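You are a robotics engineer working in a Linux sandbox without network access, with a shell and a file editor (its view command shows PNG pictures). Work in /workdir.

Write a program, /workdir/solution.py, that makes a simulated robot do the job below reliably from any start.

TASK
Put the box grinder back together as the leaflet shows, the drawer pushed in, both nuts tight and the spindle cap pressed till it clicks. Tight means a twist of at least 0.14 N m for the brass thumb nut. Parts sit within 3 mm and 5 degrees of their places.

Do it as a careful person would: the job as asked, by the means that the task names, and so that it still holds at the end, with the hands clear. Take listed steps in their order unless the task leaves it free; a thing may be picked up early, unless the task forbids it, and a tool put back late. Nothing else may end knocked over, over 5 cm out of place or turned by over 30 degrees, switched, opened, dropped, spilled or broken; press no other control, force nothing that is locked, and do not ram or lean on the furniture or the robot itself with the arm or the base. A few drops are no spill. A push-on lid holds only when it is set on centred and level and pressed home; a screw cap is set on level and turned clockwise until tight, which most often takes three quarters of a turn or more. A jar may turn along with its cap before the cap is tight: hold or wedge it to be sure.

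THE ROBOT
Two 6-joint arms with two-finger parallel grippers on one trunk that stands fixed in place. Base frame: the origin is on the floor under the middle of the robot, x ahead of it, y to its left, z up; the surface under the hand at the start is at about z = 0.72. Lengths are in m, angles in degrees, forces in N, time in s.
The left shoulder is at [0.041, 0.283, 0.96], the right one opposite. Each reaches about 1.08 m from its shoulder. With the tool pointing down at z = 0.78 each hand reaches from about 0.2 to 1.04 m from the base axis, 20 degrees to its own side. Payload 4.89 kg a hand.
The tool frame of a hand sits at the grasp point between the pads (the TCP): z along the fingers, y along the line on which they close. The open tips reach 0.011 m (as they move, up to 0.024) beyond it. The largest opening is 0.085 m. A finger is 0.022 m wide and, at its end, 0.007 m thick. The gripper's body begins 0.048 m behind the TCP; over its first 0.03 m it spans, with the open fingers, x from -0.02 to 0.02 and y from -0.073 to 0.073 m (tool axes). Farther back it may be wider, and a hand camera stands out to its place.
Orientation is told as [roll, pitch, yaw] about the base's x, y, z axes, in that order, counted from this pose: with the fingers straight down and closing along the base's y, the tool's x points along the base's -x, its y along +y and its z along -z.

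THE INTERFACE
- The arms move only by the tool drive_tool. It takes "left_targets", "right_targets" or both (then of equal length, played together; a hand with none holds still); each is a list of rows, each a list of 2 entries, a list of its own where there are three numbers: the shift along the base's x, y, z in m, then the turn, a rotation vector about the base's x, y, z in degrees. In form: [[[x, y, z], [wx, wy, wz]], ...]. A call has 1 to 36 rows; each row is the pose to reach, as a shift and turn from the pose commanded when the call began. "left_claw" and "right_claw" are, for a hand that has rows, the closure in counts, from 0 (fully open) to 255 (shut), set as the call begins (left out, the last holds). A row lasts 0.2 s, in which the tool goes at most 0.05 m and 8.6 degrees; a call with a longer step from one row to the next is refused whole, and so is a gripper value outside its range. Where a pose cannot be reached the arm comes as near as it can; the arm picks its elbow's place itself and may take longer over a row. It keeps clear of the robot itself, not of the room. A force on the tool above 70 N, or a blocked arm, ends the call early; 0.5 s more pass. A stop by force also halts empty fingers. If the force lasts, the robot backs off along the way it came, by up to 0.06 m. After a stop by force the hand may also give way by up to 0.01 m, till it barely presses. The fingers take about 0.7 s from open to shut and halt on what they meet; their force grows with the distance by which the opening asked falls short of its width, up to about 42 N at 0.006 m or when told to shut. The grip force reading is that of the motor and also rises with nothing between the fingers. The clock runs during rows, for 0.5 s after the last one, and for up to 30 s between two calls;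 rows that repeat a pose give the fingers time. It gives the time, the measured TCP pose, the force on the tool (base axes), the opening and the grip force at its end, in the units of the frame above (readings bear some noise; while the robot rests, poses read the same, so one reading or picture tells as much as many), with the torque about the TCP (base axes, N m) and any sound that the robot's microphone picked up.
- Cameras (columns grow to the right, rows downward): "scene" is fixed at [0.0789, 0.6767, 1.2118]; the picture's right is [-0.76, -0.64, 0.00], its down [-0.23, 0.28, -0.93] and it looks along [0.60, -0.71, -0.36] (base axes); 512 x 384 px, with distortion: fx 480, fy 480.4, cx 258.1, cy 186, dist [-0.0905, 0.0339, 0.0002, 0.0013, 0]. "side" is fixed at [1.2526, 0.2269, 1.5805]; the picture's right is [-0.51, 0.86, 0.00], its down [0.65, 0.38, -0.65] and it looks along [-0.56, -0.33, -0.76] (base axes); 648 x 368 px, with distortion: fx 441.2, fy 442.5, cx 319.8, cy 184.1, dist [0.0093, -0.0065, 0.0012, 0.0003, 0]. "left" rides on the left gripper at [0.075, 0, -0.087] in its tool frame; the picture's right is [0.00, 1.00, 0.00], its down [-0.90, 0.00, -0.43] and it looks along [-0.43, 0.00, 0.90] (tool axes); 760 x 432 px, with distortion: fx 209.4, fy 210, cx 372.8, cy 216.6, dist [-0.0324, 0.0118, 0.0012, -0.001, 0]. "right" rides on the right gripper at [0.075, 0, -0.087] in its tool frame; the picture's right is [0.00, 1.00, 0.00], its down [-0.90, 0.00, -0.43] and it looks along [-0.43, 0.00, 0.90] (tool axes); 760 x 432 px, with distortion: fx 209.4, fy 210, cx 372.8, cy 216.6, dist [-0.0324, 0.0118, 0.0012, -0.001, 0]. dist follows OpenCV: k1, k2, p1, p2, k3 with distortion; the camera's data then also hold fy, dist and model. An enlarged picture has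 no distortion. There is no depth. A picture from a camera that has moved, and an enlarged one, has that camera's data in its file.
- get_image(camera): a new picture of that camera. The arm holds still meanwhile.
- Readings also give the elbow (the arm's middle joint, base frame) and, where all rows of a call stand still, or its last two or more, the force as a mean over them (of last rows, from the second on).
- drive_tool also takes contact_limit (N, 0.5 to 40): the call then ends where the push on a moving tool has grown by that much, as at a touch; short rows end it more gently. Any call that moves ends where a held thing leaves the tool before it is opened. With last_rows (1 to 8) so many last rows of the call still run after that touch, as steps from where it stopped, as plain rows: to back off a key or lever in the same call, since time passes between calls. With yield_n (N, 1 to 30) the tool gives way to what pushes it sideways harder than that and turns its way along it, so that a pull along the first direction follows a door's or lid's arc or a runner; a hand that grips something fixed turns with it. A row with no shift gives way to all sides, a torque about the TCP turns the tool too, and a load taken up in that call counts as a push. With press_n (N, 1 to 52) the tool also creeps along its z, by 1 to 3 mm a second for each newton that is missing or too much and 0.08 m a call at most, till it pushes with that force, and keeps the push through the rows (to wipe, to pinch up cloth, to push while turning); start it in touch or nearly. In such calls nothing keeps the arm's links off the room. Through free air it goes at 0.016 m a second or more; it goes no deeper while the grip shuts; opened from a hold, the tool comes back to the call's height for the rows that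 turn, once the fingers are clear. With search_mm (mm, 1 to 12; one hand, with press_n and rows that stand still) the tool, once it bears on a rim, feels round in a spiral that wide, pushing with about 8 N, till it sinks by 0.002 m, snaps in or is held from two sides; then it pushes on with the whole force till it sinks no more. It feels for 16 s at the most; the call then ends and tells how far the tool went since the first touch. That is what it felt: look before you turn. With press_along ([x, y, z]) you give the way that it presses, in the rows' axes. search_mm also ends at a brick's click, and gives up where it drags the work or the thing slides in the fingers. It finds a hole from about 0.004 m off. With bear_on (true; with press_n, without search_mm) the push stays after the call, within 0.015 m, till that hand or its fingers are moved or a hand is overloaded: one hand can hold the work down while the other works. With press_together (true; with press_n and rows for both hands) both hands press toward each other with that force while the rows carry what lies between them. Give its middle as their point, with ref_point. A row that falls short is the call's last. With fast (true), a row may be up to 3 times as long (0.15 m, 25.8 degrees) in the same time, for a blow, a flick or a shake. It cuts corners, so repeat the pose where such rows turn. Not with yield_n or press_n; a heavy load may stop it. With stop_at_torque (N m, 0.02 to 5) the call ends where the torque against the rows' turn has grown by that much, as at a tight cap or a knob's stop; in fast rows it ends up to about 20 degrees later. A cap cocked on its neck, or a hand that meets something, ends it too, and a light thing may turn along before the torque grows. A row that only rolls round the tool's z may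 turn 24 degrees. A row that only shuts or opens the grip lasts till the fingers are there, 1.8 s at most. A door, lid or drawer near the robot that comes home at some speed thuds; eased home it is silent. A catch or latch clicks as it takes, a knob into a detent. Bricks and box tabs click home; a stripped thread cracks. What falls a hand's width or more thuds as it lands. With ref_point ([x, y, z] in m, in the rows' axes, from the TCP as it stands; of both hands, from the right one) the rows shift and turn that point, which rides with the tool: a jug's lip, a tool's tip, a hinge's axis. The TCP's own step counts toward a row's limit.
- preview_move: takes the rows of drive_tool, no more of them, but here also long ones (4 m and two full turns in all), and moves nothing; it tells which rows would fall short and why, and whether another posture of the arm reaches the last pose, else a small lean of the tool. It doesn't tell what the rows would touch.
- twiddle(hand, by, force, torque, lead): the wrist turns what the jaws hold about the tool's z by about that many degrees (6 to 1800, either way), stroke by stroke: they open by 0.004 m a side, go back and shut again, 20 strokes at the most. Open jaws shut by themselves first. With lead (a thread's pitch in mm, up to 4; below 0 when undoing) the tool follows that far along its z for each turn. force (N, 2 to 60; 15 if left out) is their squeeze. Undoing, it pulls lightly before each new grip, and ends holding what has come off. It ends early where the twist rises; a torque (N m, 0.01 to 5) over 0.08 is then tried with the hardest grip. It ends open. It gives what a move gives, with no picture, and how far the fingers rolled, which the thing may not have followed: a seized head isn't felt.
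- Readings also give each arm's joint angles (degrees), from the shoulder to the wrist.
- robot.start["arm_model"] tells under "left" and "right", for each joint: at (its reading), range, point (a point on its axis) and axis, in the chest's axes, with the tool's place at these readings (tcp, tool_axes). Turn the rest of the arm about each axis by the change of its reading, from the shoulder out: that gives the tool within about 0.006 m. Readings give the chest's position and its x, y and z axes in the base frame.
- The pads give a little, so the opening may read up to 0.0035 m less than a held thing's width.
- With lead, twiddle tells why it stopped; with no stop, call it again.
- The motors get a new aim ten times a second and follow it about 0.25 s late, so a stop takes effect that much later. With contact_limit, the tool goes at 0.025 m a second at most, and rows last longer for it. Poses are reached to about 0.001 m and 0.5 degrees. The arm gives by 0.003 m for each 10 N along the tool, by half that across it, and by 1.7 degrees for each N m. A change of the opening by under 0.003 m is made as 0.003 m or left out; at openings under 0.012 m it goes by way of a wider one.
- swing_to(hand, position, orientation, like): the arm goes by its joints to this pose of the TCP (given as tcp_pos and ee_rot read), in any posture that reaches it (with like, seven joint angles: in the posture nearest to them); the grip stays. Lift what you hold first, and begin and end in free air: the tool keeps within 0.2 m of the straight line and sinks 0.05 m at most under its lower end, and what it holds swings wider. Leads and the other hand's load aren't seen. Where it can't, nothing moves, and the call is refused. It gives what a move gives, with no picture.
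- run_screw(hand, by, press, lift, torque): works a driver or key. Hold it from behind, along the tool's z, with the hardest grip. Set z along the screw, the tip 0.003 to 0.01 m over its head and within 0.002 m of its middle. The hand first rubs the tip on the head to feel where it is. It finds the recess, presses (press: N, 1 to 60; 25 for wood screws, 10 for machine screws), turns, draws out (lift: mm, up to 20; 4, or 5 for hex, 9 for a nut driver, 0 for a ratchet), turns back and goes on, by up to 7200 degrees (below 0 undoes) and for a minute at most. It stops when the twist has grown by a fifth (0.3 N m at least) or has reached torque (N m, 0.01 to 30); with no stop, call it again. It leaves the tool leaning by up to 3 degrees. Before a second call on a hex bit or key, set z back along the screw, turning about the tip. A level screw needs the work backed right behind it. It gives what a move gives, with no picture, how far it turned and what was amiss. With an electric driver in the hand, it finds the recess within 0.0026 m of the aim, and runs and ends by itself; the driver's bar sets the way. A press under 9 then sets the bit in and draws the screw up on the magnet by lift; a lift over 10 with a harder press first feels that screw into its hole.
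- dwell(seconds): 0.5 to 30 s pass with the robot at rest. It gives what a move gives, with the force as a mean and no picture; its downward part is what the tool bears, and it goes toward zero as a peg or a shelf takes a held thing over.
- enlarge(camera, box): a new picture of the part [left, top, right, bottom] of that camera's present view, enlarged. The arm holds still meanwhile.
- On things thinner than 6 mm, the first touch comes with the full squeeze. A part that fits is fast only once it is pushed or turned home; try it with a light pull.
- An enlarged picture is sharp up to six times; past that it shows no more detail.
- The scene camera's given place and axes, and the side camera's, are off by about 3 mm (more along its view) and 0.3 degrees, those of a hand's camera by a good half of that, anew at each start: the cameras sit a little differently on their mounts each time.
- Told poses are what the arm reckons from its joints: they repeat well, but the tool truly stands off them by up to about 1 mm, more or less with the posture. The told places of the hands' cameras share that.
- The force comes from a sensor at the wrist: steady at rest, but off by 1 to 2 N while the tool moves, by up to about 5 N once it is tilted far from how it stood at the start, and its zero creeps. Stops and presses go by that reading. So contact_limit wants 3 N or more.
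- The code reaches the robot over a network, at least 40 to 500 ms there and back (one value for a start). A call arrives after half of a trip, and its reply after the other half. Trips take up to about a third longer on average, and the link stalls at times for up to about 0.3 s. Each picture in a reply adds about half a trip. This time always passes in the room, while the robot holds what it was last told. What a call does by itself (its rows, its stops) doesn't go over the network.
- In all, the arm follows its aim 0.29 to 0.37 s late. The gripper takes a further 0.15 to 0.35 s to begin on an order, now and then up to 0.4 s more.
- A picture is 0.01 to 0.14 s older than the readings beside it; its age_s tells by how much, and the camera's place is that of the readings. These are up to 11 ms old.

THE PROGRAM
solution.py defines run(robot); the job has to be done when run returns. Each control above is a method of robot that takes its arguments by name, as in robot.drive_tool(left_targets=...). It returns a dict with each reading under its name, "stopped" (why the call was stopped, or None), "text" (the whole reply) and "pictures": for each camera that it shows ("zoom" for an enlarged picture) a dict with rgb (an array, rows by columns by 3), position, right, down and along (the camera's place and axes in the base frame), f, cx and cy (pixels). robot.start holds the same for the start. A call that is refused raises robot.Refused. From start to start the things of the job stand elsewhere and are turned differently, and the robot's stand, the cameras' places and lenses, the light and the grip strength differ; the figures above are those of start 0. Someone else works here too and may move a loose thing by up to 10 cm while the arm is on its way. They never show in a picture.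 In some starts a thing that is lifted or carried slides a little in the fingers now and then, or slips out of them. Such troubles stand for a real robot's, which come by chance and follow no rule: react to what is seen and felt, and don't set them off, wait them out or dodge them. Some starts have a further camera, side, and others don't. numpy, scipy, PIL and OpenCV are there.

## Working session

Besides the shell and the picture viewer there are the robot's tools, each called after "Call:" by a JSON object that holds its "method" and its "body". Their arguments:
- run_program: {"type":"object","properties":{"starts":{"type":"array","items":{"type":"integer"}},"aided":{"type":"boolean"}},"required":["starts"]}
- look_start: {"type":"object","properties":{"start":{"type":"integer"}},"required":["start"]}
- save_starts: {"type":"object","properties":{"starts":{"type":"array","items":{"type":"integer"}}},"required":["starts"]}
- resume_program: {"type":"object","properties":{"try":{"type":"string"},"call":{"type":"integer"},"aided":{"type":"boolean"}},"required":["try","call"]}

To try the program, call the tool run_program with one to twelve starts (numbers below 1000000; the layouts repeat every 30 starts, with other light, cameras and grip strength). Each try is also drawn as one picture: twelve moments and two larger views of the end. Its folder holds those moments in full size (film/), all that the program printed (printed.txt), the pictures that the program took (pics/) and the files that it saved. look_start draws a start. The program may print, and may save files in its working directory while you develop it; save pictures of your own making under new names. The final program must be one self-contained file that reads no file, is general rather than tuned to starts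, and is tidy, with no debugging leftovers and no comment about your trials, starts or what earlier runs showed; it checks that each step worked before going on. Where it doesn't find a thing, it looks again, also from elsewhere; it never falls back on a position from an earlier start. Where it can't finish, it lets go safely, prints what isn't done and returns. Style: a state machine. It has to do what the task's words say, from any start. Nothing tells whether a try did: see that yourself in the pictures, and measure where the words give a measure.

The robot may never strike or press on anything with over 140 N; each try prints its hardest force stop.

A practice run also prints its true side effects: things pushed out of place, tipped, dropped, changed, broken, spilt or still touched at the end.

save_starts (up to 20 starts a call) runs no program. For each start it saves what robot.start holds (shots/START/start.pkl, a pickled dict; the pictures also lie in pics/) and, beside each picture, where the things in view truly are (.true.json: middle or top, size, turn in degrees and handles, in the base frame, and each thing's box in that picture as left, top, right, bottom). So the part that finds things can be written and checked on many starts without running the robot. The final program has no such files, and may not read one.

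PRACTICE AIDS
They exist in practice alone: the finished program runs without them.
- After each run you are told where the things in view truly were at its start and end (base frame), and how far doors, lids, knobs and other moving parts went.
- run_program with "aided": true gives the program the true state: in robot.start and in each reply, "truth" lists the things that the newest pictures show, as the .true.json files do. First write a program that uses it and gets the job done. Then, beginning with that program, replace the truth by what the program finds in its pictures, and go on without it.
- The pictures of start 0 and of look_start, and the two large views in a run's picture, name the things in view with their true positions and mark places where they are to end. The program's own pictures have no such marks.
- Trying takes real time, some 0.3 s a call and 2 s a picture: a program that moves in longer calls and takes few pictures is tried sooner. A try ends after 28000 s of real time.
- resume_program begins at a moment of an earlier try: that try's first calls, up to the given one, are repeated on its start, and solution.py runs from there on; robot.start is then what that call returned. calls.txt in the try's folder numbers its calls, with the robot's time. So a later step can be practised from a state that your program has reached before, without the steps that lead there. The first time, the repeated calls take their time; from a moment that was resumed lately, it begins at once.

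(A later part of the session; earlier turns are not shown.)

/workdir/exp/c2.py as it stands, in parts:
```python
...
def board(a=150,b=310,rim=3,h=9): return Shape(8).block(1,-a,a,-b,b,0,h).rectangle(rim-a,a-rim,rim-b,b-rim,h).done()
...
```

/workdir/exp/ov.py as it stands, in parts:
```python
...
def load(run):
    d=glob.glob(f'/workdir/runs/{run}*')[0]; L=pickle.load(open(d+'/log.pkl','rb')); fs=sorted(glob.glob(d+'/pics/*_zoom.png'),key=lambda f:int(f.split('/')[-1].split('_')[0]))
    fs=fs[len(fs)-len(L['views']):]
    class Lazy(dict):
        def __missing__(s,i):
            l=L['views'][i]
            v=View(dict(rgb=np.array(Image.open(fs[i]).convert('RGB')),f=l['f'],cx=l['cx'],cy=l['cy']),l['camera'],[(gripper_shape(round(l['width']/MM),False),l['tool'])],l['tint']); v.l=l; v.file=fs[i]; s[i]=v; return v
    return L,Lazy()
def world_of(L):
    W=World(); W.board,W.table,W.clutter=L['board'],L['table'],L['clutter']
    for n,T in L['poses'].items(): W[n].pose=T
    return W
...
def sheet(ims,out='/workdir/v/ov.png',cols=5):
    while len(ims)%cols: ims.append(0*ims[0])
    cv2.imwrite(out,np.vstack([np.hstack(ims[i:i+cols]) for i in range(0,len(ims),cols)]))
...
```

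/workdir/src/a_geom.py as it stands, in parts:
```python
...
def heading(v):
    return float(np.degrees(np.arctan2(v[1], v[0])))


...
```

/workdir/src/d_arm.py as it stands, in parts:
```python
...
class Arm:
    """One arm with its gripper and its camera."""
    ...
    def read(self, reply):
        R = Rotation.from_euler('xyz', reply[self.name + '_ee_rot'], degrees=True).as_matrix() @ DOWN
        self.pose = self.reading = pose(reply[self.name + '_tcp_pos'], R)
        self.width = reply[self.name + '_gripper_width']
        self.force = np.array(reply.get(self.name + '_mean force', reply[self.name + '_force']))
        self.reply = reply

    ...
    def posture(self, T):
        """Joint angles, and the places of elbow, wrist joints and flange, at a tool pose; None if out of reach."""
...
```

View /workdir/runs/029_start71/film.png

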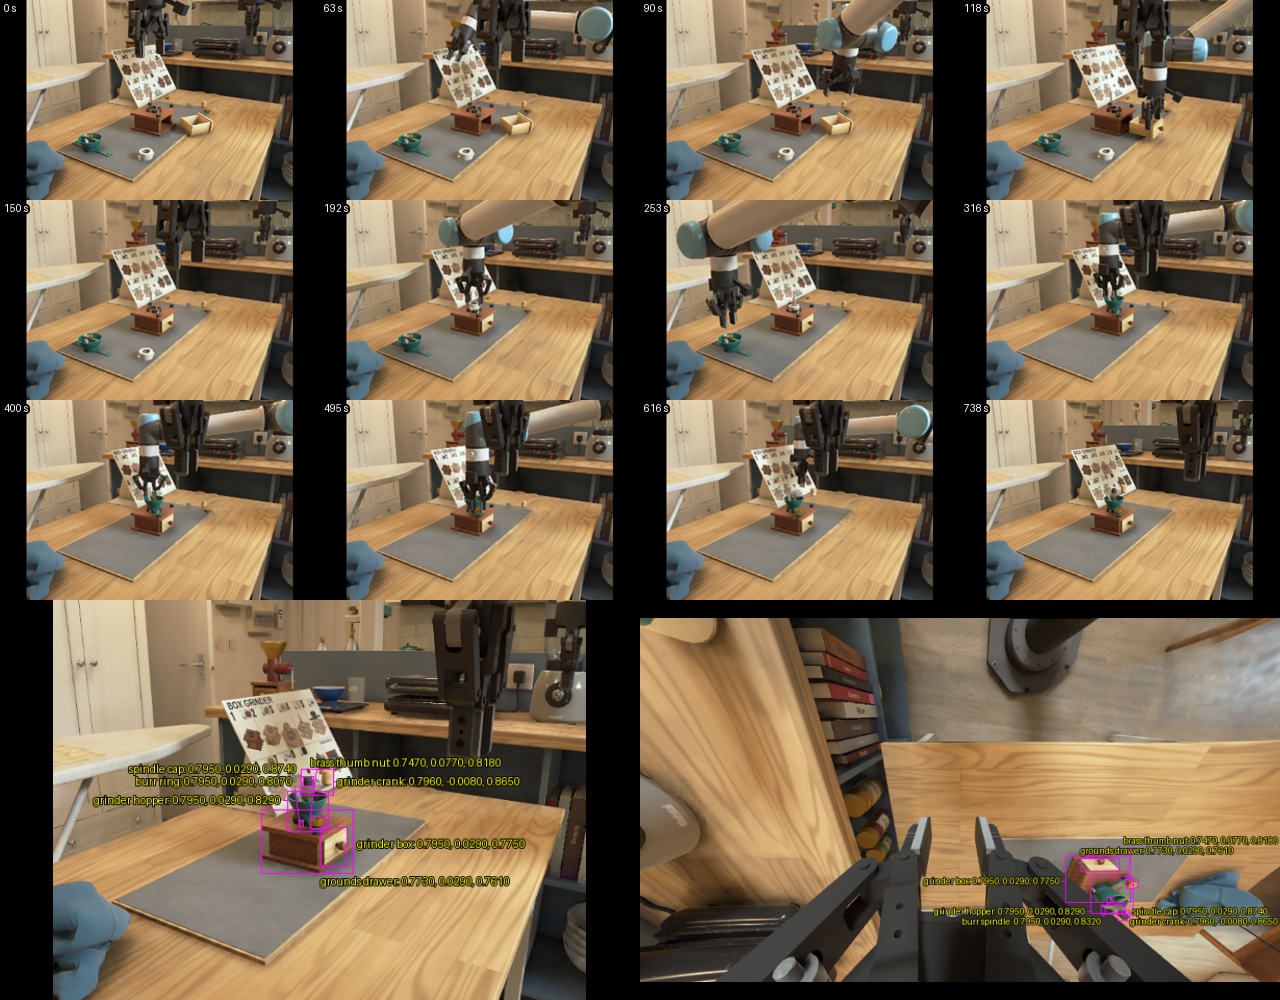

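Call:
{"method": "run_program", "body": {"starts": [76,77,78,81,82,84,85,86,87,88,89], "aided": true}}

```text
start 76: the program ran to its end; ended at 792 s after 400 calls; force stops 0; side effects: none; picture: runs/030_start76/film.png
truly, at the start (base frame, m): grinder box middle [0.677, 0.086, 0.775], turned -70.0 degrees; grounds drawer middle [0.653, -0.048, 0.751], turned -90.0 degrees; burr ring middle [0.644, 0.311, 0.739], turned 130.0 degrees; burr spindle middle [0.812, 0.108, 0.772], turned -127.0 degrees; grinder hopper middle [0.775, 0.342, 0.751], turned 0.0 degrees; grinder crank middle [0.833, -0.13, 0.744], turned -90.0 degrees; brass thumb nut middle [0.759, -0.282, 0.727], turned -71.0 degrees; brass thumb nut middle [0.639, -0.176, 0.736], turned 77.0 degrees; spindle cap middle [0.773, -0.169, 0.737], turned -73.0 degrees; grey work board middle [0.715, 0.097, 0.73], turned -90.0 degrees; leaflet middle [0.989, -0.295, 0.853], turned -90.0 degrees; blue shorts middle [0.826, 0.533, 0.752], its own corners (two of the hem, then the upper outer ends) [[0.813, 0.487, 0.721], [0.939, 0.499, 0.721], [0.945, 0.607, 0.726], [0.813, 0.633, 0.723]], the middle of its top edge [0.903, 0.558, 0.721], 18% lying open
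truly, at the end (base frame, m): grinder box middle [0.678, 0.085, 0.775], turned -71.0 degrees; grounds drawer middle [0.656, 0.078, 0.761], turned -71.0 degrees; burr ring middle [0.677, 0.086, 0.807], turned 111.0 degrees; burr spindle middle [0.678, 0.086, 0.832], turned -71.0 degrees; grinder hopper middle [0.678, 0.086, 0.829], turned -38.0 degrees; grinder crank middle [0.691, 0.051, 0.865], turned -71.0 degrees; brass thumb nut middle [0.739, 0.056, 0.818], turned -77.0 degrees; brass thumb nut middle [0.616, 0.115, 0.818], turned 105.0 degrees; spindle cap middle [0.678, 0.086, 0.874], turned 0.0 degrees; sandwich press switch middle [0.62, -0.659, 0.928], turned to -7.0 degrees (shut -7.0, open 7.0)
truly, parts that move: sandwich press switch turns from -7 (shut) to 7 (open) degrees: -7 at the start, -7 to -7 on the way, -7 at the end; sandwich press plate turns from 0 (shut) to 100 (open) degrees: -0 at the start, -0 to -0 on the way, -0 at the end; kitchen scale tare button slides from 0 (shut) to 2 (open) mm: -0 at the start, -0 to -0 on the way, -0 at the end
fasten: the right arm was stopped: it does not get there
the grinder is together

start 77: the program ran to its end; ended at 748 s after 390 calls; force stops 0; side effects: none; picture: runs/030_start77/film.png
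truly, at the start (base frame, m): grinder box middle [0.692, 0.08, 0.775], turned 123.0 degrees; grounds drawer middle [0.702, -0.063, 0.751], turned -89.0 degrees; burr ring middle [0.63, 0.236, 0.739], turned 15.0 degrees; burr spindle middle [0.824, 0.213, 0.772], turned 50.0 degrees; grinder hopper middle [0.818, 0.328, 0.751], turned 1.0 degrees; grinder crank middle [0.877, -0.226, 0.744], turned 129.0 degrees; brass thumb nut middle [0.73, -0.201, 0.736], turned 15.0 degrees; brass thumb nut middle [0.659, -0.218, 0.736], turned -117.0 degrees; spindle cap middle [0.807, -0.26, 0.728], turned 167.0 degrees; sandwich press switch middle [0.67, -0.659, 0.928], turned to -7.0 degrees (shut -7.0, open 7.0); grey work board middle [0.762, 0.083, 0.73], turned -89.0 degrees; leaflet middle [1.039, -0.29, 0.853], turned -92.0 degrees
truly, at the end (base frame, m): grinder box middle [0.69, 0.082, 0.775], turned 3.0 degrees; grounds drawer middle [0.692, 0.06, 0.761], turned 3.0 degrees; burr ring middle [0.69, 0.082, 0.807], turned 3.0 degrees; burr spindle middle [0.69, 0.082, 0.832], turned 2.0 degrees; grinder hopper middle [0.69, 0.082, 0.829], turned 48.0 degrees; grinder crank middle [0.728, 0.084, 0.865], turned 2.0 degrees; brass thumb nut middle [0.644, 0.032, 0.818], turned 36.0 degrees; brass thumb nut middle [0.736, 0.132, 0.818], turned -107.0 degrees; spindle cap middle [0.691, 0.083, 0.874], turned 154.0 degrees; sandwich press switch middle [0.67, -0.659, 0.928], turned to -7.0 degrees (shut -7.0, open 7.0)
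truly, parts that move: sandwich press switch turns from -7 (shut) to 7 (open) degrees: -7 at the start, -7 to -7 on the way, -7 at the end; sandwich press plate turns from 0 (shut) to 100 (open) degrees: -0 at the start, -0 to -0 on the way, -0 at the end
fasten: the right arm was stopped: it does not get there
the grinder is together

start 78: the program ran to its end; ended at 700 s after 378 calls; force stops 0; side effects: none; picture: runs/030_start78/film.png
truly, at the start (base frame, m): grinder box middle [0.686, 0.115, 0.775], turned -140.0 degrees; grounds drawer middle [0.631, -0.136, 0.751], turned -85.0 degrees; burr ring middle [0.639, 0.291, 0.739], turned -5.0 degrees; burr spindle middle [0.91, 0.066, 0.772], turned -12.0 degrees; grinder hopper middle [0.825, 0.275, 0.751], turned 0.0 degrees; grinder crank middle [0.903, -0.302, 0.741], turned 99.0 degrees; brass thumb nut middle [0.779, -0.272, 0.736], turned 155.0 degrees; brass thumb nut middle [0.662, -0.219, 0.736], turned -138.0 degrees; spindle cap middle [0.812, -0.317, 0.728], turned -47.0 degrees; grey work board middle [0.765, 0.03, 0.73], turned -90.0 degrees
truly, at the end (base frame, m): grinder box middle [0.686, 0.114, 0.775], turned -96.0 degrees; grounds drawer middle [0.664, 0.116, 0.761], turned -96.0 degrees; burr ring middle [0.687, 0.114, 0.807], turned -96.0 degrees; burr spindle middle [0.686, 0.114, 0.832], turned -4.0 degrees; grinder hopper middle [0.687, 0.114, 0.829], turned -50.0 degrees; grinder crank middle [0.684, 0.077, 0.865], turned -94.0 degrees; brass thumb nut middle [0.643, 0.167, 0.818], turned 154.0 degrees; brass thumb nut middle [0.73, 0.062, 0.818], turned -142.0 degrees; spindle cap middle [0.686, 0.114, 0.874], turned -7.0 degrees; sandwich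 press switch middle [0.67, -0.709, 0.928], turned to -7.0 degrees (shut -7.0, open 7.0)
truly, parts that move: sandwich press switch turns from -7 (shut) to 7 (open) degrees: -7 at the start, -7 to -7 on the way, -7 at the end; kitchen scale tare button slides from 0 (shut) to 2 (open) mm: -0 at the start, -0 to -0 on the way, -0 at the end; sandwich press plate turns from 0 (shut) to 100 (open) degrees: -0 at the start, -0 to -0 on the way, -0 at the end
fasten: the right arm was stopped: it does not get there
the grinder is together

start 81: the program ran to its end; ended at 1054 s after 482 calls; force stops 0; side effects: none; picture: runs/030_start81/film.png
truly, at the start (base frame, m): grinder box middle [0.715, 0.122, 0.775], turned 149.0 degrees; grounds drawer middle [0.66, -0.085, 0.751], turned 46.0 degrees; burr ring middle [0.709, 0.264, 0.739], turned -124.0 degrees; burr spindle middle [0.894, 0.2, 0.772], turned -82.0 degrees; grinder hopper middle [0.869, 0.274, 0.751], turned 1.0 degrees; grinder crank middle [0.944, -0.208, 0.744], turned -83.0 degrees; brass thumb nut middle [0.931, -0.289, 0.728], turned -121.0 degrees; brass thumb nut middle [0.835, -0.24, 0.736], turned -100.0 degrees; spindle cap middle [0.876, -0.216, 0.737], turned -89.0 degrees; sandwich press switch middle [0.72, -0.709, 0.928], turned to -7.0 degrees (shut -7.0, open 7.0)
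truly, at the end (base frame, m): grinder box middle [0.736, 0.104, 0.775], turned -107.0 degrees; grounds drawer middle [0.714, 0.11, 0.761], turned -107.0 degrees; burr ring middle [0.736, 0.104, 0.807], turned -107.0 degrees; burr spindle middle [0.736, 0.104, 0.832], turned -108.0 degrees; grinder hopper middle [0.737, 0.104, 0.829], turned -62.0 degrees; grinder crank middle [0.725, 0.068, 0.865], turned -108.0 degrees; brass thumb nut middle [0.767, 0.044, 0.818], turned -95.0 degrees; brass thumb nut middle [0.704, 0.164, 0.818], turned -73.0 degrees; spindle cap middle [0.736, 0.103, 0.874], turned -106.0 degrees; sandwich press switch middle [0.72, -0.709, 0.928], turned to -7.0 degrees (shut -7.0, open 7.0)
truly, parts that move: sandwich press switch turns from -7 (shut) to 7 (open) degrees: -7 at the start, -7 to -7 on the way, -7 at the end; sandwich press plate turns from 0 (shut) to 100 (open) degrees: -0 at the start, -0 to -0 on the way, -0 at the end; kitchen scale tare button slides from 0 (shut) to 2 (open) mm: -0 at the start, -0 to -0 on the way, -0 at the end
carry: the drawer has slipped out of the fingers
insert: the right arm was stopped: stopped in row 2 (right hand): the force on the tool changed by as much as was asked; the commanded pose now lies on the row's line, as far along as the tool got
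insert: the first nut has slid in the fingers
carry: the cap has slipped out of the fingers
fasten: the right arm was stopped: it does not get there
the grinder is together

start 82: the program ran to its end; ended at 1016 s after 442 calls; force stops 0; side effects: none; picture: runs/030_start82/film.png
truly, at the start (base frame, m): grinder box middle [0.859, 0.118, 0.775], turned -115.0 degrees; grounds drawer middle [0.786, -0.116, 0.751], turned 37.0 degrees; burr ring middle [0.723, 0.284, 0.739], turned 43.0 degrees; burr spindle middle [1.008, 0.097, 0.771], turned 98.0 degrees; grinder hopper middle [0.914, 0.282, 0.751], turned 2.0 degrees; grinder crank middle [0.984, -0.189, 0.744], turned -88.0 degrees; brass thumb nut middle [0.808, -0.289, 0.731], turned 2.0 degrees; brass thumb nut middle [0.761, -0.226, 0.736], turned 87.0 degrees; spindle cap middle [0.929, -0.289, 0.728], turned -164.0 degrees; grey work board middle [0.86, 0.035, 0.73], turned -88.0 degrees; blue shorts middle [0.976, 0.483, 0.752], its own corners (two of the hem, then the upper outer ends) [[0.963, 0.437, 0.721], [1.089, 0.449, 0.721], [1.094, 0.557, 0.726], [0.963, 0.583, 0.723]], the middle of its top edge [1.053, 0.508, 0.721], 18% lying open
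truly, at the end (base frame, m): grinder box middle [0.787, 0.047, 0.775], turned -100.0 degrees; grounds drawer middle [0.765, 0.051, 0.761], turned -100.0 degrees; burr ring middle [0.787, 0.048, 0.807], turned 80.0 degrees; burr spindle middle [0.787, 0.048, 0.832], turned 81.0 degrees; grinder hopper middle [0.787, 0.048, 0.829], turned -55.0 degrees; grinder crank middle [0.781, 0.011, 0.865], turned -99.0 degrees; brass thumb nut middle [0.748, 0.103, 0.818], turned 23.0 degrees; brass thumb nut middle [0.826, -0.008, 0.818], turned 71.0 degrees; spindle cap middle [0.787, 0.048, 0.874], turned -61.0 degrees
truly, parts that move: sandwich press switch turns from -7 (shut) to 7 (open) degrees: -7 at the start, -7 to -7 on the way, -7 at the end; sandwich press plate turns from 0 (shut) to 100 (open) degrees: -0 at the start, -0 to -0 on the way, -0 at the end; kitchen scale tare button slides from 0 (shut) to 2 (open) mm: -0 at the start, -0 to -0 on the way, -0 at the end
insert: the drawer has slid in the fingers
insert: the hopper has slid in the fingers
pick: the first nut is no longer where it was
carry: the second nut has slipped out of the fingers
fasten: the right arm was stopped: it does not get there
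the grinder is together

start 84: the program ran to its end; ended at 723 s after 363 calls; force stops 0; side effects: none; picture: runs/030_start84/film.png
truly, at the start (base frame, m): grinder box middle [0.77, 0.063, 0.775], turned 130.0 degrees; grounds drawer middle [0.622, -0.108, 0.751], turned 12.0 degrees; burr ring middle [0.658, 0.251, 0.739], turned 12.0 degrees; burr spindle middle [0.922, 0.09, 0.764], turned 48.0 degrees; grinder hopper middle [0.825, 0.275, 0.751], turned 0.0 degrees; grinder crank middle [0.751, -0.301, 0.741], turned 77.0 degrees; brass thumb nut middle [0.763, -0.215, 0.736], turned 18.0 degrees; brass thumb nut middle [0.62, -0.321, 0.727], turned -84.0 degrees; spindle cap middle [0.821, -0.234, 0.737], turned -117.0 degrees; grey work board middle [0.765, 0.03, 0.73], turned -90.0 degrees; blue shorts middle [0.876, 0.483, 0.752], its own corners (two of the hem, then the upper outer ends) [[0.863, 0.437, 0.721], [0.989, 0.449, 0.721], [0.994, 0.557, 0.726], [0.863, 0.583, 0.723]], the middle of its top edge [0.953, 0.508, 0.721], 18% lying open
truly, at the end (base frame, m): grinder box middle [0.771, 0.062, 0.775], turned -110.0 degrees; grounds drawer middle [0.75, 0.069, 0.761], turned -110.0 degrees; burr ring middle [0.771, 0.062, 0.807], turned 70.0 degrees; burr spindle middle [0.771, 0.062, 0.832], turned 70.0 degrees; grinder hopper middle [0.771, 0.062, 0.829], turned -65.0 degrees; grinder crank middle [0.758, 0.027, 0.865], turned -110.0 degrees; brass thumb nut middle [0.742, 0.123, 0.818], turned -7.0 degrees; brass thumb nut middle [0.8, 0.0, 0.818], turned -98.0 degrees; spindle cap middle [0.771, 0.062, 0.874], turned -82.0 degrees; sandwich press switch middle [0.67, -0.709, 0.928], turned to -7.0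 degrees (shut -7.0, open 7.0)
truly, parts that move: sandwich press switch turns from -7 (shut) to 7 (open) degrees: -7 at the start, -7 to -7 on the way, -7 at the end; kitchen scale tare button slides from 0 (shut) to 2 (open) mm: -0 at the start, -0 to -0 on the way, -0 at the end; sandwich press plate turns from 0 (shut) to 100 (open) degrees: -0 at the start, -0 to -0 on the way, -0 at the end
fasten: the right arm was stopped: it does not get there
the grinder is together

start 85: the program ran to its end; ended at 1041 s after 469 calls; force stops 0; side effects: none; picture: runs/030_start85/film.png
truly, at the start (base frame, m): grinder box middle [0.798, -0.068, 0.775], turned -91.0 degrees; grounds drawer middle [0.753, -0.212, 0.751], turned -91.0 degrees; burr ring middle [0.678, -0.003, 0.739], turned 17.0 degrees; burr spindle middle [0.893, -0.041, 0.772], turned 34.0 degrees; grinder hopper middle [0.883, 0.175, 0.751], turned -1.0 degrees; grinder crank middle [0.728, -0.29, 0.744], turned 165.0 degrees; brass thumb nut middle [0.812, -0.363, 0.736], turned 122.0 degrees; brass thumb nut middle [0.703, -0.356, 0.736], turned -27.0 degrees; spindle cap middle [0.857, -0.407, 0.728], turned 160.0 degrees; grey work board middle [0.818, -0.069, 0.73], turned -91.0 degrees
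truly, at the end (base frame, m): grinder box middle [0.778, -0.052, 0.775], turned -16.0 degrees; grounds drawer middle [0.771, -0.073, 0.761], turned -16.0 degrees; burr ring middle [0.778, -0.052, 0.807], turned -16.0 degrees; burr spindle middle [0.778, -0.052, 0.832], turned 75.0 degrees; grinder hopper middle [0.778, -0.052, 0.829], turned 29.0 degrees; grinder crank middle [0.814, -0.062, 0.865], turned -15.0 degrees; brass thumb nut middle [0.838, -0.019, 0.818], turned 136.0 degrees; brass thumb nut middle [0.718, -0.085, 0.818], turned -15.0 degrees; spindle cap middle [0.779, -0.052, 0.874], turned 11.0 degrees
truly, parts that move: sandwich press switch turns from -7 (shut) to 7 (open) degrees: -7 at the start, -7 to -7 on the way, -7 at the end; kitchen scale tare button slides from 0 (shut) to 2 (open) mm: -0 at the start, -0 to -0 on the way, -0 at the end
insert: the ring has slid in the fingers
insert: the ring has slid in the fingers
insert: the spindle has slid in the fingers
pick: the second nut is no longer where it was
pick: the right arm was stopped on its way: stopped in row 26 (right hand): the arm was blocked (forearm on something outside); the commanded pose is now the measured one
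pick: the right arm was stopped on its way: stopped in row 21 (right hand): the arm was blocked (forearm on something outside); the commanded pose is now the measured one
fasten: the left arm was stopped: it does not get there
the grinder is together

start 86: the program ran to its end; ended at 703 s after 372 calls; force stops 0; side effects: none; picture: runs/030_start86/film.png
truly, at the start (base frame, m): grinder box middle [0.686, 0.036, 0.775], turned -129.0 degrees; grounds drawer middle [0.601, -0.132, 0.751], turned 175.0 degrees; burr ring middle [0.695, 0.37, 0.739], turned 151.0 degrees; burr spindle middle [0.87, 0.0, 0.772], turned -46.0 degrees; grinder hopper middle [0.827, 0.328, 0.751], turned -2.0 degrees; grinder crank middle [0.71, -0.268, 0.735], turned 150.0 degrees; brass thumb nut middle [0.773, -0.204, 0.736], turned -21.0 degrees; brass thumb nut middle [0.725, -0.182, 0.736], turned -7.0 degrees; spindle cap middle [0.848, -0.21, 0.737], turned 138.0 degrees; blue shorts middle [0.876, 0.533, 0.752], its own corners (two of the hem, then the upper outer ends) [[0.863, 0.487, 0.721], [0.989, 0.499, 0.721], [0.995, 0.607, 0.726], [0.863, 0.633, 0.723]], the middle of its top edge [0.953, 0.558, 0.721], 18% lying open
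truly, at the end (base frame, m): grinder box middle [0.686, 0.036, 0.775], turned -129.0 degrees; grounds drawer middle [0.668, 0.05, 0.761], turned -129.0 degrees; burr ring middle [0.685, 0.036, 0.807], turned -129.0 degrees; burr spindle middle [0.686, 0.036, 0.832], turned -39.0 degrees; grinder hopper middle [0.686, 0.036, 0.829], turned -96.0 degrees; grinder crank middle [0.662, 0.007, 0.865], turned -129.0 degrees; brass thumb nut middle [0.693, -0.032, 0.818], turned 5.0 degrees; brass thumb nut middle [0.679, 0.104, 0.818], turned 21.0 degrees; spindle cap middle [0.685, 0.036, 0.874], turned 151.0 degrees; sandwich press switch middle [0.67, -0.659, 0.928], turned to -7.0 degrees (shut -7.0, open 7.0)
truly, parts that move: sandwich press switch turns from -7 (shut) to 7 (open) degrees: -7 at the start, -7 to -7 on the way, -7 at the end; sandwich press plate turns from 0 (shut) to 100 (open) degrees: -0 at the start, -0 to -0 on the way, -0 at the end; kitchen scale tare button slides from 0 (shut) to 2 (open) mm: -0 at the start, -0 to -0 on the way, -0 at the end
pick: the drawer has slipped out of the fingers
fasten: the right arm was stopped: it does not get there
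the grinder is together

start 87: the program ran to its end; ended at 750 s after 357 calls; force stops 0; side effects: none; picture: runs/030_start87/film.png
truly, at the start (base frame, m): grinder box middle [0.795, 0.036, 0.775], turned -91.0 degrees; grounds drawer middle [0.658, -0.02, 0.75], turned 160.0 degrees; burr ring middle [0.689, 0.288, 0.739], turned 136.0 degrees; burr spindle middle [0.914, -0.059, 0.772], turned 148.0 degrees; grinder hopper middle [0.88, 0.279, 0.751], turned -1.0 degrees; grinder crank middle [0.8, -0.258, 0.744], turned 25.0 degrees; brass thumb nut middle [0.766, -0.189, 0.736], turned -140.0 degrees; brass thumb nut middle [0.87, -0.332, 0.727], turned 114.0 degrees; spindle cap middle [0.901, -0.217, 0.737], turned 179.0 degrees; blue shorts middle [0.926, 0.483, 0.752], its own corners (two of the hem, then the upper outer ends) [[0.913, 0.437, 0.721], [1.039, 0.449, 0.721], [1.044, 0.557, 0.726], [0.913, 0.583, 0.723]], the middle of its top edge [1.003, 0.508, 0.721], 18% lying open; grey work board middle [0.815, 0.035, 0.73], turned -91.0 degrees
truly, at the end (base frame, m): grinder box middle [0.795, 0.035, 0.775], turned -92.0 degrees; grounds drawer middle [0.773, 0.035, 0.761], turned -92.0 degrees; burr ring middle [0.795, 0.035, 0.807], turned 88.0 degrees; burr spindle middle [0.795, 0.035, 0.832], turned 180.0 degrees; grinder hopper middle [0.796, 0.035, 0.829], turned -47.0 degrees; grinder crank middle [0.795, -0.002, 0.865], turned -90.0 degrees; brass thumb nut middle [0.749, 0.085, 0.818], turned -147.0 degrees; brass thumb nut middle [0.842, -0.014, 0.818], turned 111.0 degrees; spindle cap middle [0.795, 0.035, 0.874], turned -149.0 degrees
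truly, parts that move: sandwich press plate turns from 0 (shut) to 100 (open) degrees: -0 at the start, -0 to -0 on the way, -0 at the end
fasten: the right arm was stopped: it does not get there
the grinder is together

start 88: the program ran to its end; ended at 766 s after 375 calls; force stops 0; side effects: none; picture: runs/030_start88/film.png
truly, at the start (base frame, m): grinder box middle [0.745, -0.02, 0.775], turned -90.0 degrees; grounds drawer middle [0.603, -0.164, 0.75], turned -48.0 degrees; burr ring middle [0.638, 0.075, 0.739], turned -154.0 degrees; burr spindle middle [0.929, -0.014, 0.764], turned -77.0 degrees; grinder hopper middle [0.825, 0.225, 0.751], turned 0.0 degrees; grinder crank middle [0.881, -0.266, 0.744], turned -72.0 degrees; brass thumb nut middle [0.749, -0.323, 0.736], turned 14.0 degrees; brass thumb nut middle [0.792, -0.287, 0.736], turned -169.0 degrees; spindle cap middle [0.852, -0.355, 0.728], turned -13.0 degrees; grey work board middle [0.765, -0.02, 0.73], turned -90.0 degrees
truly, at the end (base frame, m): grinder box middle [0.745, -0.02, 0.775], turned -90.0 degrees; grounds drawer middle [0.723, -0.021, 0.761], turned -90.0 degrees; burr ring middle [0.745, -0.02, 0.807], turned -90.0 degrees; burr spindle middle [0.746, -0.02, 0.832], turned -90.0 degrees; grinder hopper middle [0.746, -0.02, 0.829], turned -45.0 degrees; grinder crank middle [0.746, -0.058, 0.865], turned -90.0 degrees; brass thumb nut middle [0.794, -0.068, 0.818], turned 10.0 degrees; brass thumb nut middle [0.697, 0.028, 0.818], turned -178.0 degrees; spindle cap middle [0.746, -0.021, 0.874], turned 7.0 degrees
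truly, parts that move: sandwich press switch turns from -7 (shut) to 7 (open) degrees: -7 at the start, -7 to -7 on the way, -7 at the end; kitchen scale tare button slides from 0 (shut) to 2 (open) mm: -0 at the start, -0 to -0 on the way, -0 at the end
fasten: the right arm was stopped: it does not get there
the grinder is together

start 89: the program ran to its end; ended at 1142 s after 461 calls; force stops 0; side effects: none; picture: runs/030_start89/film.png
truly, at the start (base frame, m): grinder box middle [0.883, 0.119, 0.775], turned -43.0 degrees; grounds drawer middle [0.787, -0.101, 0.751], turned 106.0 degrees; burr ring middle [0.729, 0.072, 0.739], turned -41.0 degrees; burr spindle middle [0.891, -0.184, 0.772], turned -167.0 degrees; grinder hopper middle [0.925, 0.275, 0.751], turned 0.0 degrees; grinder crank middle [0.983, -0.197, 0.744], turned -90.0 degrees; brass thumb nut middle [0.973, -0.289, 0.728], turned 79.0 degrees; brass thumb nut middle [0.836, -0.259, 0.736], turned -165.0 degrees; spindle cap middle [0.898, -0.257, 0.737], turned 91.0 degrees; grey work board middle [0.865, 0.03, 0.73], turned -90.0 degrees
truly, at the end (base frame, m): grinder box middle [0.614, 0.151, 0.766], turned -28.0 degrees; grounds drawer middle [0.604, 0.131, 0.752], turned -28.0 degrees; burr ring middle [0.614, 0.151, 0.798], turned -28.0 degrees; burr spindle middle [0.614, 0.15, 0.823], turned -118.0 degrees; grinder hopper middle [0.614, 0.151, 0.82], turned 17.0 degrees; grinder crank middle [0.647, 0.132, 0.856], turned -28.0 degrees; brass thumb nut middle [0.679, 0.17, 0.809], turned 58.0 degrees; brass thumb nut middle [0.549, 0.131, 0.809], turned -148.0 degrees; spindle cap middle [0.615, 0.15, 0.865], turned 157.0 degrees
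truly, parts that move: sandwich press switch turns from -7 (shut) to 7 (open) degrees: -7 at the start, -7 to -7 on the way, -7 at the end; sandwich press plate turns from 0 (shut) to 100 (open) degrees: -0 at the start, -0 to -0 on the way, -0 at the end; kitchen scale tare button slides from 0 (shut) to 2 (open) mm: -0 at the start, -0 to -0 on the way, -0 at the end
pick: the crank is no longer where it was
fasten: the right arm was stopped: it does not get there
the grinder is together
```

```bash
cd /workdir; grep -B7 -A3 "does not get there" runs/030_start88/log.txt | cut -c1-200; echo; grep -B9 -A8 "blocked" runs/030_start85/log.txt | cut -c1-230 | head -50; echo; grep -B8 -A4 -m1 "contact_limit': 8} | stopped" runs/030_start81/log.txt | cut -c1-200; grep -h "placed hopper" runs/030_start{76,86,88}/log.txt
```

```text
[674s c332 v98]     drive_tool {'contact_limit': 4} | stopped in row 5 (right hand): touch
[674s c332 v98] short cap d[-1.32  1.53  8.8 ] r[ 0.41 -0.   -0.13] [ 1.1 -0.1  1.4]
[678s c334 v98]     drive_tool {'contact_limit': 4} | stopped in row 10 (right hand): touch
[678s c334 v98] short cap d[ 0.29 -1.63  1.  ] r[-0.35 -0.03 -0.13] [ 0.8 -0.2  1.6]
[681s c336 v98] ## fasten cap
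[689s c339 v98]     drive_tool {'press_n': 40} | heard: snap
[689s c339 v98] pressed d[ 1.08  1.05 -3.07] r[ 0.17 -0.49 -0.08] [-2.43 -1.63 33.77]
[691s c340 v98] !!  Trouble the right arm was stopped: it does not get there
[691s c340 v98] ## recover cap
[696s c343 v98] ## verify cap
[697s c346 v100]   refit box True 0.88 d[0.35 0.09 0.07] r[ 0.01  0.01 -0.02]

[746s c344 v117] short crank d[ 0.55  0.14 -0.56] r[-0.13  0.22  0.08] [ 0.7 -0.1  1.5]
[750s c346 v117] ## verify crank
[750s c347 v118]   refit box True 0.83 d[-0.01  0.12 -0.15] r[ 0.02 -0.05  0.05]
[750s c348 v119]   refit crank True 0.93 (-0.2 -0.5 121.6 y-61.0 t0.3)
[750s c348 v119] placed crank (-0.2 -0.5 121.6 y-61.0 t0.3)
[750s c348 v119] ## choose crank
[760s c352 v121]   search cap 1.00 (856.7 -405.9 734.4 y-81.2 t179.9)
[760s c352 v121] ## pick cap
[760s c352 v121]   pick right 156 c4.8 lean 120 tilt 60 (856.7 -405.9 734.4 y39.1 t179.9)
[769s c353 v121]     drive_tool {'right_claw': 165} | the right forearm leant on something, up to 35 N / hardest press of base, trunk or arm so far: 33 N / stops so far: 1 / stopped in row 26 (right hand): the arm was blocked (for
[769s c353 v121] !!  Trouble the right arm was stopped on its way: stopped in row 26 (right hand): the arm was blocked (forearm on something outside); the commanded pose is now the measured one
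[769s c353 v121] ## recover cap
[771s c354 v121] ## choose cap
[780s c358 v123]   search cap 1.15 (856.9 -405.9 734.6 y-81.2 t180.0)
[780s c358 v123] ## pick cap
[780s c358 v123]   pick right 156 c4.8 lean 120 tilt 60 (856.9 -405.9 734.6 y38.2 t180.0)
[789s c359 v123]     drive_tool {'right_claw': 165} | the right forearm leant on something, up to 54 N / hardest press of base, trunk or arm so far: 53 N / stops so far: 2 / stopped in row 21 (right hand): the arm was blocked (for
[789s c359 v123] !!  Trouble the right arm was stopped on its way: stopped in row 21 (right hand): the arm was blocked (forearm on something outside); the commanded pose is now the measured one
[789s c359 v123] ## recover cap
[791s c360 v123] ## choose cap
[800s c364 v125]   search cap 1.07 (856.7 -405.8 734.7 y-81.2 t179.9)
[800s c364 v125] ## pick cap
[800s c364 v125]   pick right 156 c4.8 lean 120 tilt 60 (856.7 -405.8 734.7 y-58.7 t179.9)
[808s c366 v126]   refit cap True 0.97 d[-0.7  -0.19 -0.29] r[0.01 0.03 0.  ]
[816s c370 v126] ## carry cap
[816s c371 v127]   grip cap [0.9, 0.92] d[0.27 0.1  0.55] r[-0.04  0.24 -0.08] w18.0

[332s c182 v63] placed hopper (-0.2 1.5 77.3 y46.0 t1.2)
[302s c176 v59] placed hopper (0.3 0.2 77.4 y46.0 t0.5)
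[281s c153 v56] placed hopper (-0.0 -0.1 77.6 y44.8 t0.2)
```

View /workdir/runs/030_start85/film.png

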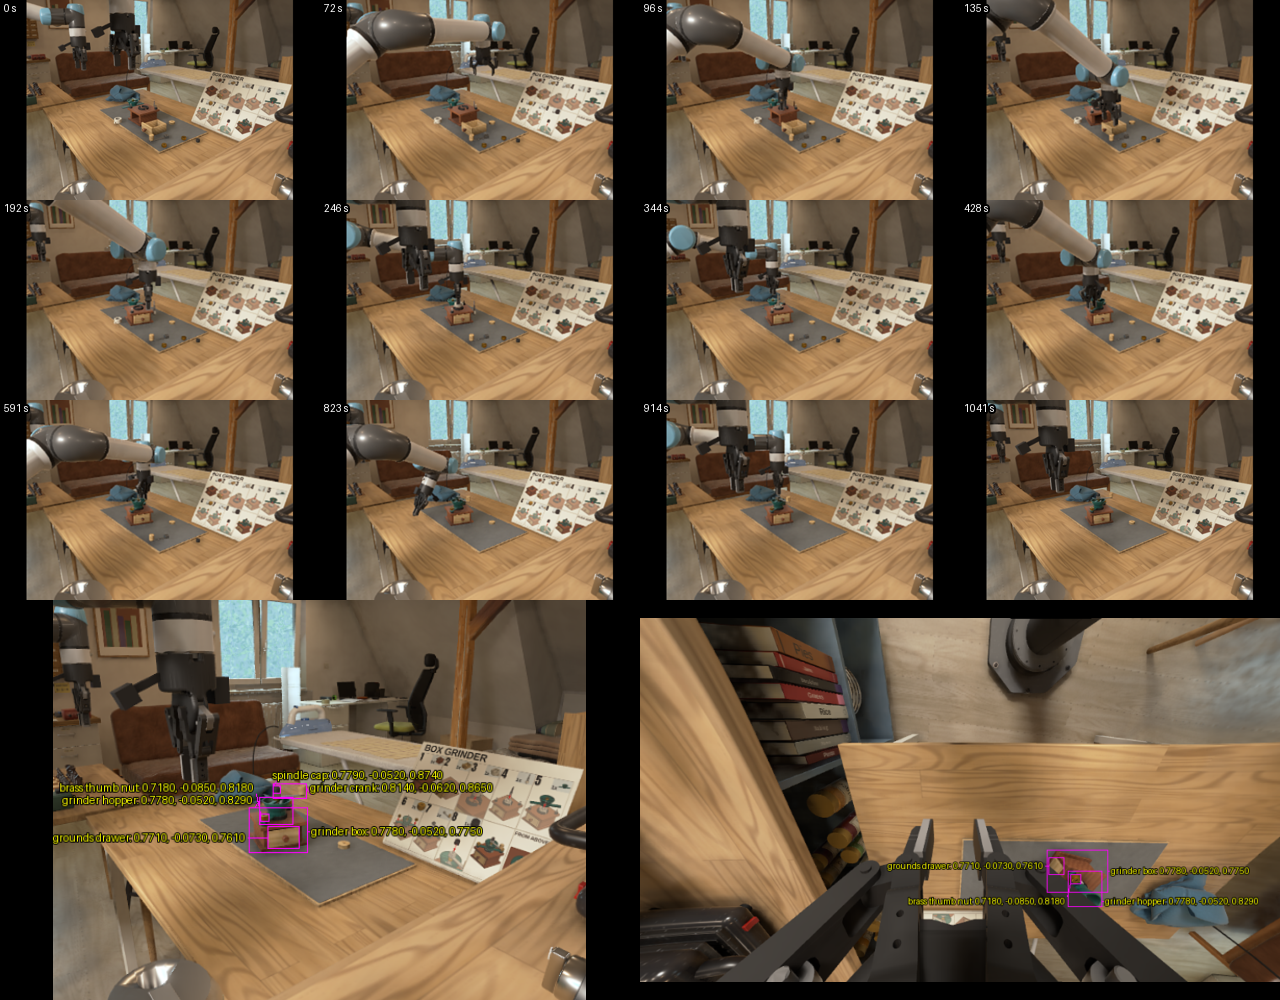

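```bash
cd /workdir && cat > v/q.py <<'EOF'
import sys; sys.argv=['x']
exec(open('exp/ov.py').read().split("if __name__")[0])
class R: pass
L,V=load('030_start85'); W=world_of(L); r=R(); r.start=pickle.load(open('/workdir/shots/25/start.pkl','rb'))
arm=Arm(r,'right'); print('board',W.board[:3,3],heading(W.board[:3,0]))
S=pickle.load(open('runs/030_start85/snap.pkl','rb'))
for c in (352,353,354,359,360):
    s=pickle.loads(S[c]); T=s['arms'][1][1]; p=arm.posture(T)
    print(c,s['state'],'tcp',T[:3,3],'z',T[:3,2]); print(p[1].round(3).tolist() if p else None)
print(L['views'][125]['tool'][:3,3],L['views'][125]['tool'][:3,2],arm.posture(L['views'][125]['tool'])[1].round(3).tolist())
ims=[cv2.resize(V[i].rgb[...,::-1],(507,288)) for i in range(2,14) if L['views'][i]['hand']=='right']
sheet(ims,cols=3)
EOF
python3 v/q.py; grep -h "sandwich\|work board\|^==" tab.txt | cut -c1-150 | head -30; grep -B6 -A3 -m1 "commanded pose now lies" runs/030_start81/log.txt | cut -c1-200; grep -B8 -m1 "stopped in row 2 .*as much" runs/030_start81/log.txt | cut -c1-160
```

```text
board [ 0.82 -0.07  0.73] -1.1993746567656915
352 pick tcp [ 0.93 -0.48  0.83] z [ 0. -0. -1.]
[[0.431, -0.504, 1.149], [0.807, -0.588, 1.076], [0.836, -0.458, 1.076], [0.934, -0.48, 1.076], [0.934, -0.48, 1.024]]
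353 recover tcp [ 0.75 -0.43  0.88] z [ 0.67  0.55 -0.5 ]
[[0.295, -0.549, 1.29], [0.453, -0.636, 0.942], [0.517, -0.519, 0.942], [0.591, -0.559, 0.996], [0.626, -0.531, 0.97]]
354 choose tcp [ 0.75 -0.43  0.88] z [ 0.67  0.55 -0.5 ]
[[0.295, -0.55, 1.289], [0.452, -0.636, 0.941], [0.517, -0.519, 0.941], [0.59, -0.559, 0.996], [0.625, -0.531, 0.97]]
359 recover tcp [ 0.82 -0.42  0.88] z [ 0.67  0.53 -0.51]
[[0.322, -0.544, 1.271], [0.522, -0.64, 0.948], [0.58, -0.519, 0.948], [0.652, -0.553, 1.007], [0.687, -0.525, 0.981]]
360 choose tcp [ 0.82 -0.42  0.88] z [ 0.67  0.53 -0.51]
[[0.322, -0.544, 1.271], [0.522, -0.64, 0.948], [0.58, -0.519, 0.948], [0.652, -0.553, 1.007], [0.687, -0.526, 0.981]]
[ 0.83 -0.36  0.77] [ 0.45 -0.74 -0.5 ] [[0.434, -0.361, 1.154], [0.657, -0.325, 0.833], [0.636, -0.193, 0.833], [0.718, -0.18, 0.888], [0.742, -0.218, 0.862]]
== 0 [0.5929, 0.2095, 1.0252] [0.6623, -0.2488, 1.0388] [0.0002, 0.0, 0.9601] ['scene', 'right', 'left', 'side'] [0.0789 0.6767 1.2118]
   grey work board [0.715, 0.03, 0.73] [0.62, 0.3, 0.02] -90.0 0 [0.72, 0.74] 
== 1 [0.5369, 0.161, 1.066] [0.546, -0.2522, 1.0221] [-0.0, 0.0, 0.96] ['scene', 'right', 'left', 'side'] [ 0.042  -0.7981  1.1276]
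== 2 [0.6325, 0.2268, 1.0835] [0.5899, -0.3053, 1.1068] [0.0001, -0.0002, 0.9601] ['scene', 'right', 'left', 'side'] [0.0556 0.5259 1.173 ]
== 3 [0.5431, 0.1425, 1.0421] [0.5132, -0.2244, 1.0877] [-0.0001, 0.0001, 0.9599] ['scene', 'right', 'left', 'side'] [0.0763 0.6669 1.0779]
   grey work board [0.765, 0.03, 0.73] [0.62, 0.3, 0.02] -90.0 0 [0.72, 0.74] 
== 4 [0.5399, 0.15, 1.0639] [0.5852, -0.3056, 1.0937] [-0.0001, -0.0001, 0.96] ['scene', 'right', 'left', 'side'] [0.1807 0.6472 1.1033]
== 5 [0.5137, 0.2243, 1.0955] [0.5288, -0.1862, 1.0246] [-0.0002, 0.0002, 0.9602] ['scene', 'right', 'left', 'side'] [0.1439 0.636  1.135 ]
== 6 [0.5512, 0.1, 1.0491] [0.5982, -0.3225, 1.0506] [-0.0001, 0.0001, 0.96] ['scene', 'right', 'left', 'side'] [ 0.1636 -0.9205  1.2523]
   grey work board [0.765, -0.07, 0.73] [0.62, 0.3, 0.02] -90.0 0 [0.72, 0.74] 
== 7 [0.5333, 0.1716, 1.1036] [0.61, -0.38, 1.0775] [0.0001, -0.0001, 0.96] ['scene', 'right', 'left', 'side'] [0.5059 0.724  1.1718]
== 8 [0.5682, 0.1901, 1.0567] [0.561, -0.3188, 1.1057] [-0.0001, -0.0, 0.9601] ['scene', 'right', 'left', 'side'] [ 0.1844 -0.8529  1.2914]
== 9 [0.5383, 0.1569, 1.0424] [0.632, -0.4545, 1.027] [0.0, 0.0002, 0.9599] ['scene', 'right', 'left', 'side'] [ 0.1024 -0.9138  1.1843]
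   sandwich press switch [0.67, -0.809, 0.928] None None None None {'handles': [[0.67, -0.807, 0.921]], 'moves': 'turns', 'axis': [-1.0, 0.0, 0.0], 'p
== 10 [0.6441, 0.059, 1.0043] [0.5391, -0.3686, 1.0186] [-0.0, 0.0001, 0.96] ['scene', 'right', 'left', 'side'] [0.3134 0.622  1.0854]
   grey work board [0.815, -0.12, 0.73] [0.62, 0.3, 0.02] -90.0 0 [0.72, 0.74] 
== 11 [0.5198, 0.2089, 1.0785] [0.6506, -0.346, 1.0663] [-0.0001, -0.0, 0.96] ['scene', 'right', 'left', 'side'] [ 0.27   -0.8747  1.2653]
   sandwich press switch [0.72, -0.709, 0.928] None None None None {'handles': [[0.72, -0.707, 0.921]], 'moves': 'turns', 'axis': [-1.0, 0.0, 0.0], 'p
== 12 [0.5676, 0.2589, 1.061] [0.6333, -0.2434, 1.0961] [-0.0001, -0.0001, 0.9599] ['scene', 'right', 'left', 'side'] [ 0.2068 -0.7985  1.2258]
   grey work board [0.765, 0.08, 0.73] [0.62, 0.3, 0.02] -90.0 0 [0.72, 0.74] 
   sandwich press switch [0.67, -0.659, 0.928] None None None None {'handles': [[0.67, -0.657, 0.921]], 'moves': 'turns', 'axis': [-1.0, 0.0, 0.0], 'p
== 13 [0.6343, 0.1387, 1.026] [0.6292, -0.2896, 1.0801] [0.0001, -0.0002, 0.96] ['scene', 'right', 'left', 'side'] [0.5313 0.6569 1.2597]
   grey work board [0.865, -0.07, 0.73] [0.62, 0.3, 0.02] -90.0 0 [0.72, 0.74] 
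== 14 [0.6622, 0.2545, 1.0679] [0.5775, -0.2091, 1.067] [-0.0, -0.0002, 0.96] ['scene', 'right', 'left', 'side'] [0.2251 0.616  1.3106]
   grey work board [0.748, -0.016, 0.73] [0.62, 0.3, 0.02] -90.0 0 [0.72, 0.74] 
== 15 [0.6039, 0.3865, 1.0163] [0.6819, -0.2404, 1.003] [0.0, -0.0, 0.9599] ['scene', 'right', 'left', 'side'] [ 0.0856 -0.7216  1.3194]
   grey work board [0.722, 0.09, 0.73] [0.62, 0.3, 0.02] -89.0 0 [0.72, 0.74] 
   sandwich press switch [0.62, -0.659, 0.928] None None None None {'handles': [[0.62, -0.657, 0.921]], 'moves': 'turns', 'axis': [-1.0, 0.0, 0.0], 'p
== 16 [0.5642, 0.3081, 1.0474] [0.538, -0.1576, 1.0313] [-0.0, 0.0001, 0.9598] ['scene', 'right', 'left', 'side'] [ 0.0162 -0.6732  1.2591]
   grey work board [0.715, 0.097, 0.73] [0.62, 0.3, 0.02] -90.0 0 [0.72, 0.74] 
[182s c87 v39]   place seat (0.0 -57.5 9.8 y0.0 t0.0) c0.0
[190s c90 v40]   refit box True 0.96 d[0.52 0.22 0.16] r[0.03 0.05 0.18]
[193s c91 v40] ## insert drawer
[193s c92 v41]   refit box True 0.93 d[-0.16  0.17 -0.09] r[-0.03 -0.11 -0.03]
[193s c93 v42]   grip drawer [0.66, 0.6] d[-0.06 -0.29  0.85] r[ 0.37 -0.54  0.47] w70.8
[197s c94 v42]     drive_tool {'contact_limit': 4} | stopped in row 2 (right hand): touch
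[197s c94 v42] !!  Trouble the right arm was stopped: stopped in row 2 (right hand): the force on the tool changed by as much as was asked; the commanded pose now lies on the row's line, as far along 
[197s c94 v42] ## recover drawer
[199s c95 v42] ## carry drawer
[199s c96 v43]   grip drawer [0.65, 0.61] d[-0.47 -0.06  0.42] r[ 0.34 -0.7  -0.02] w70.8
[182s c86 v38] ## carry drawer
[182s c87 v39]   grip drawer [0.81, 0.81] d[-0.18  0.06  0.41] r[-0.07  0.41  0.44] w70.8
[182s c87 v39]   place seat (0.0 -57.5 9.8 y0.0 t0.0) c0.0
[190s c90 v40]   refit box True 0.96 d[0.52 0.22 0.16] r[0.03 0.05 0.18]
[193s c91 v40] ## insert drawer
[193s c92 v41]   refit box True 0.93 d[-0.16  0.17 -0.09] r[-0.03 -0.11 -0.03]
[193s c93 v42]   grip drawer [0.66, 0.6] d[-0.06 -0.29  0.85] r[ 0.37 -0.54  0.47] w70.8
[197s c94 v42]     drive_tool {'contact_limit': 4} | stopped in row 2 (right hand): touch
[197s c94 v42] !!  Trouble the right arm was stopped: stopped in row 2 (right hand): the force on the tool changed by as much as was asked; the commanded pose n
```

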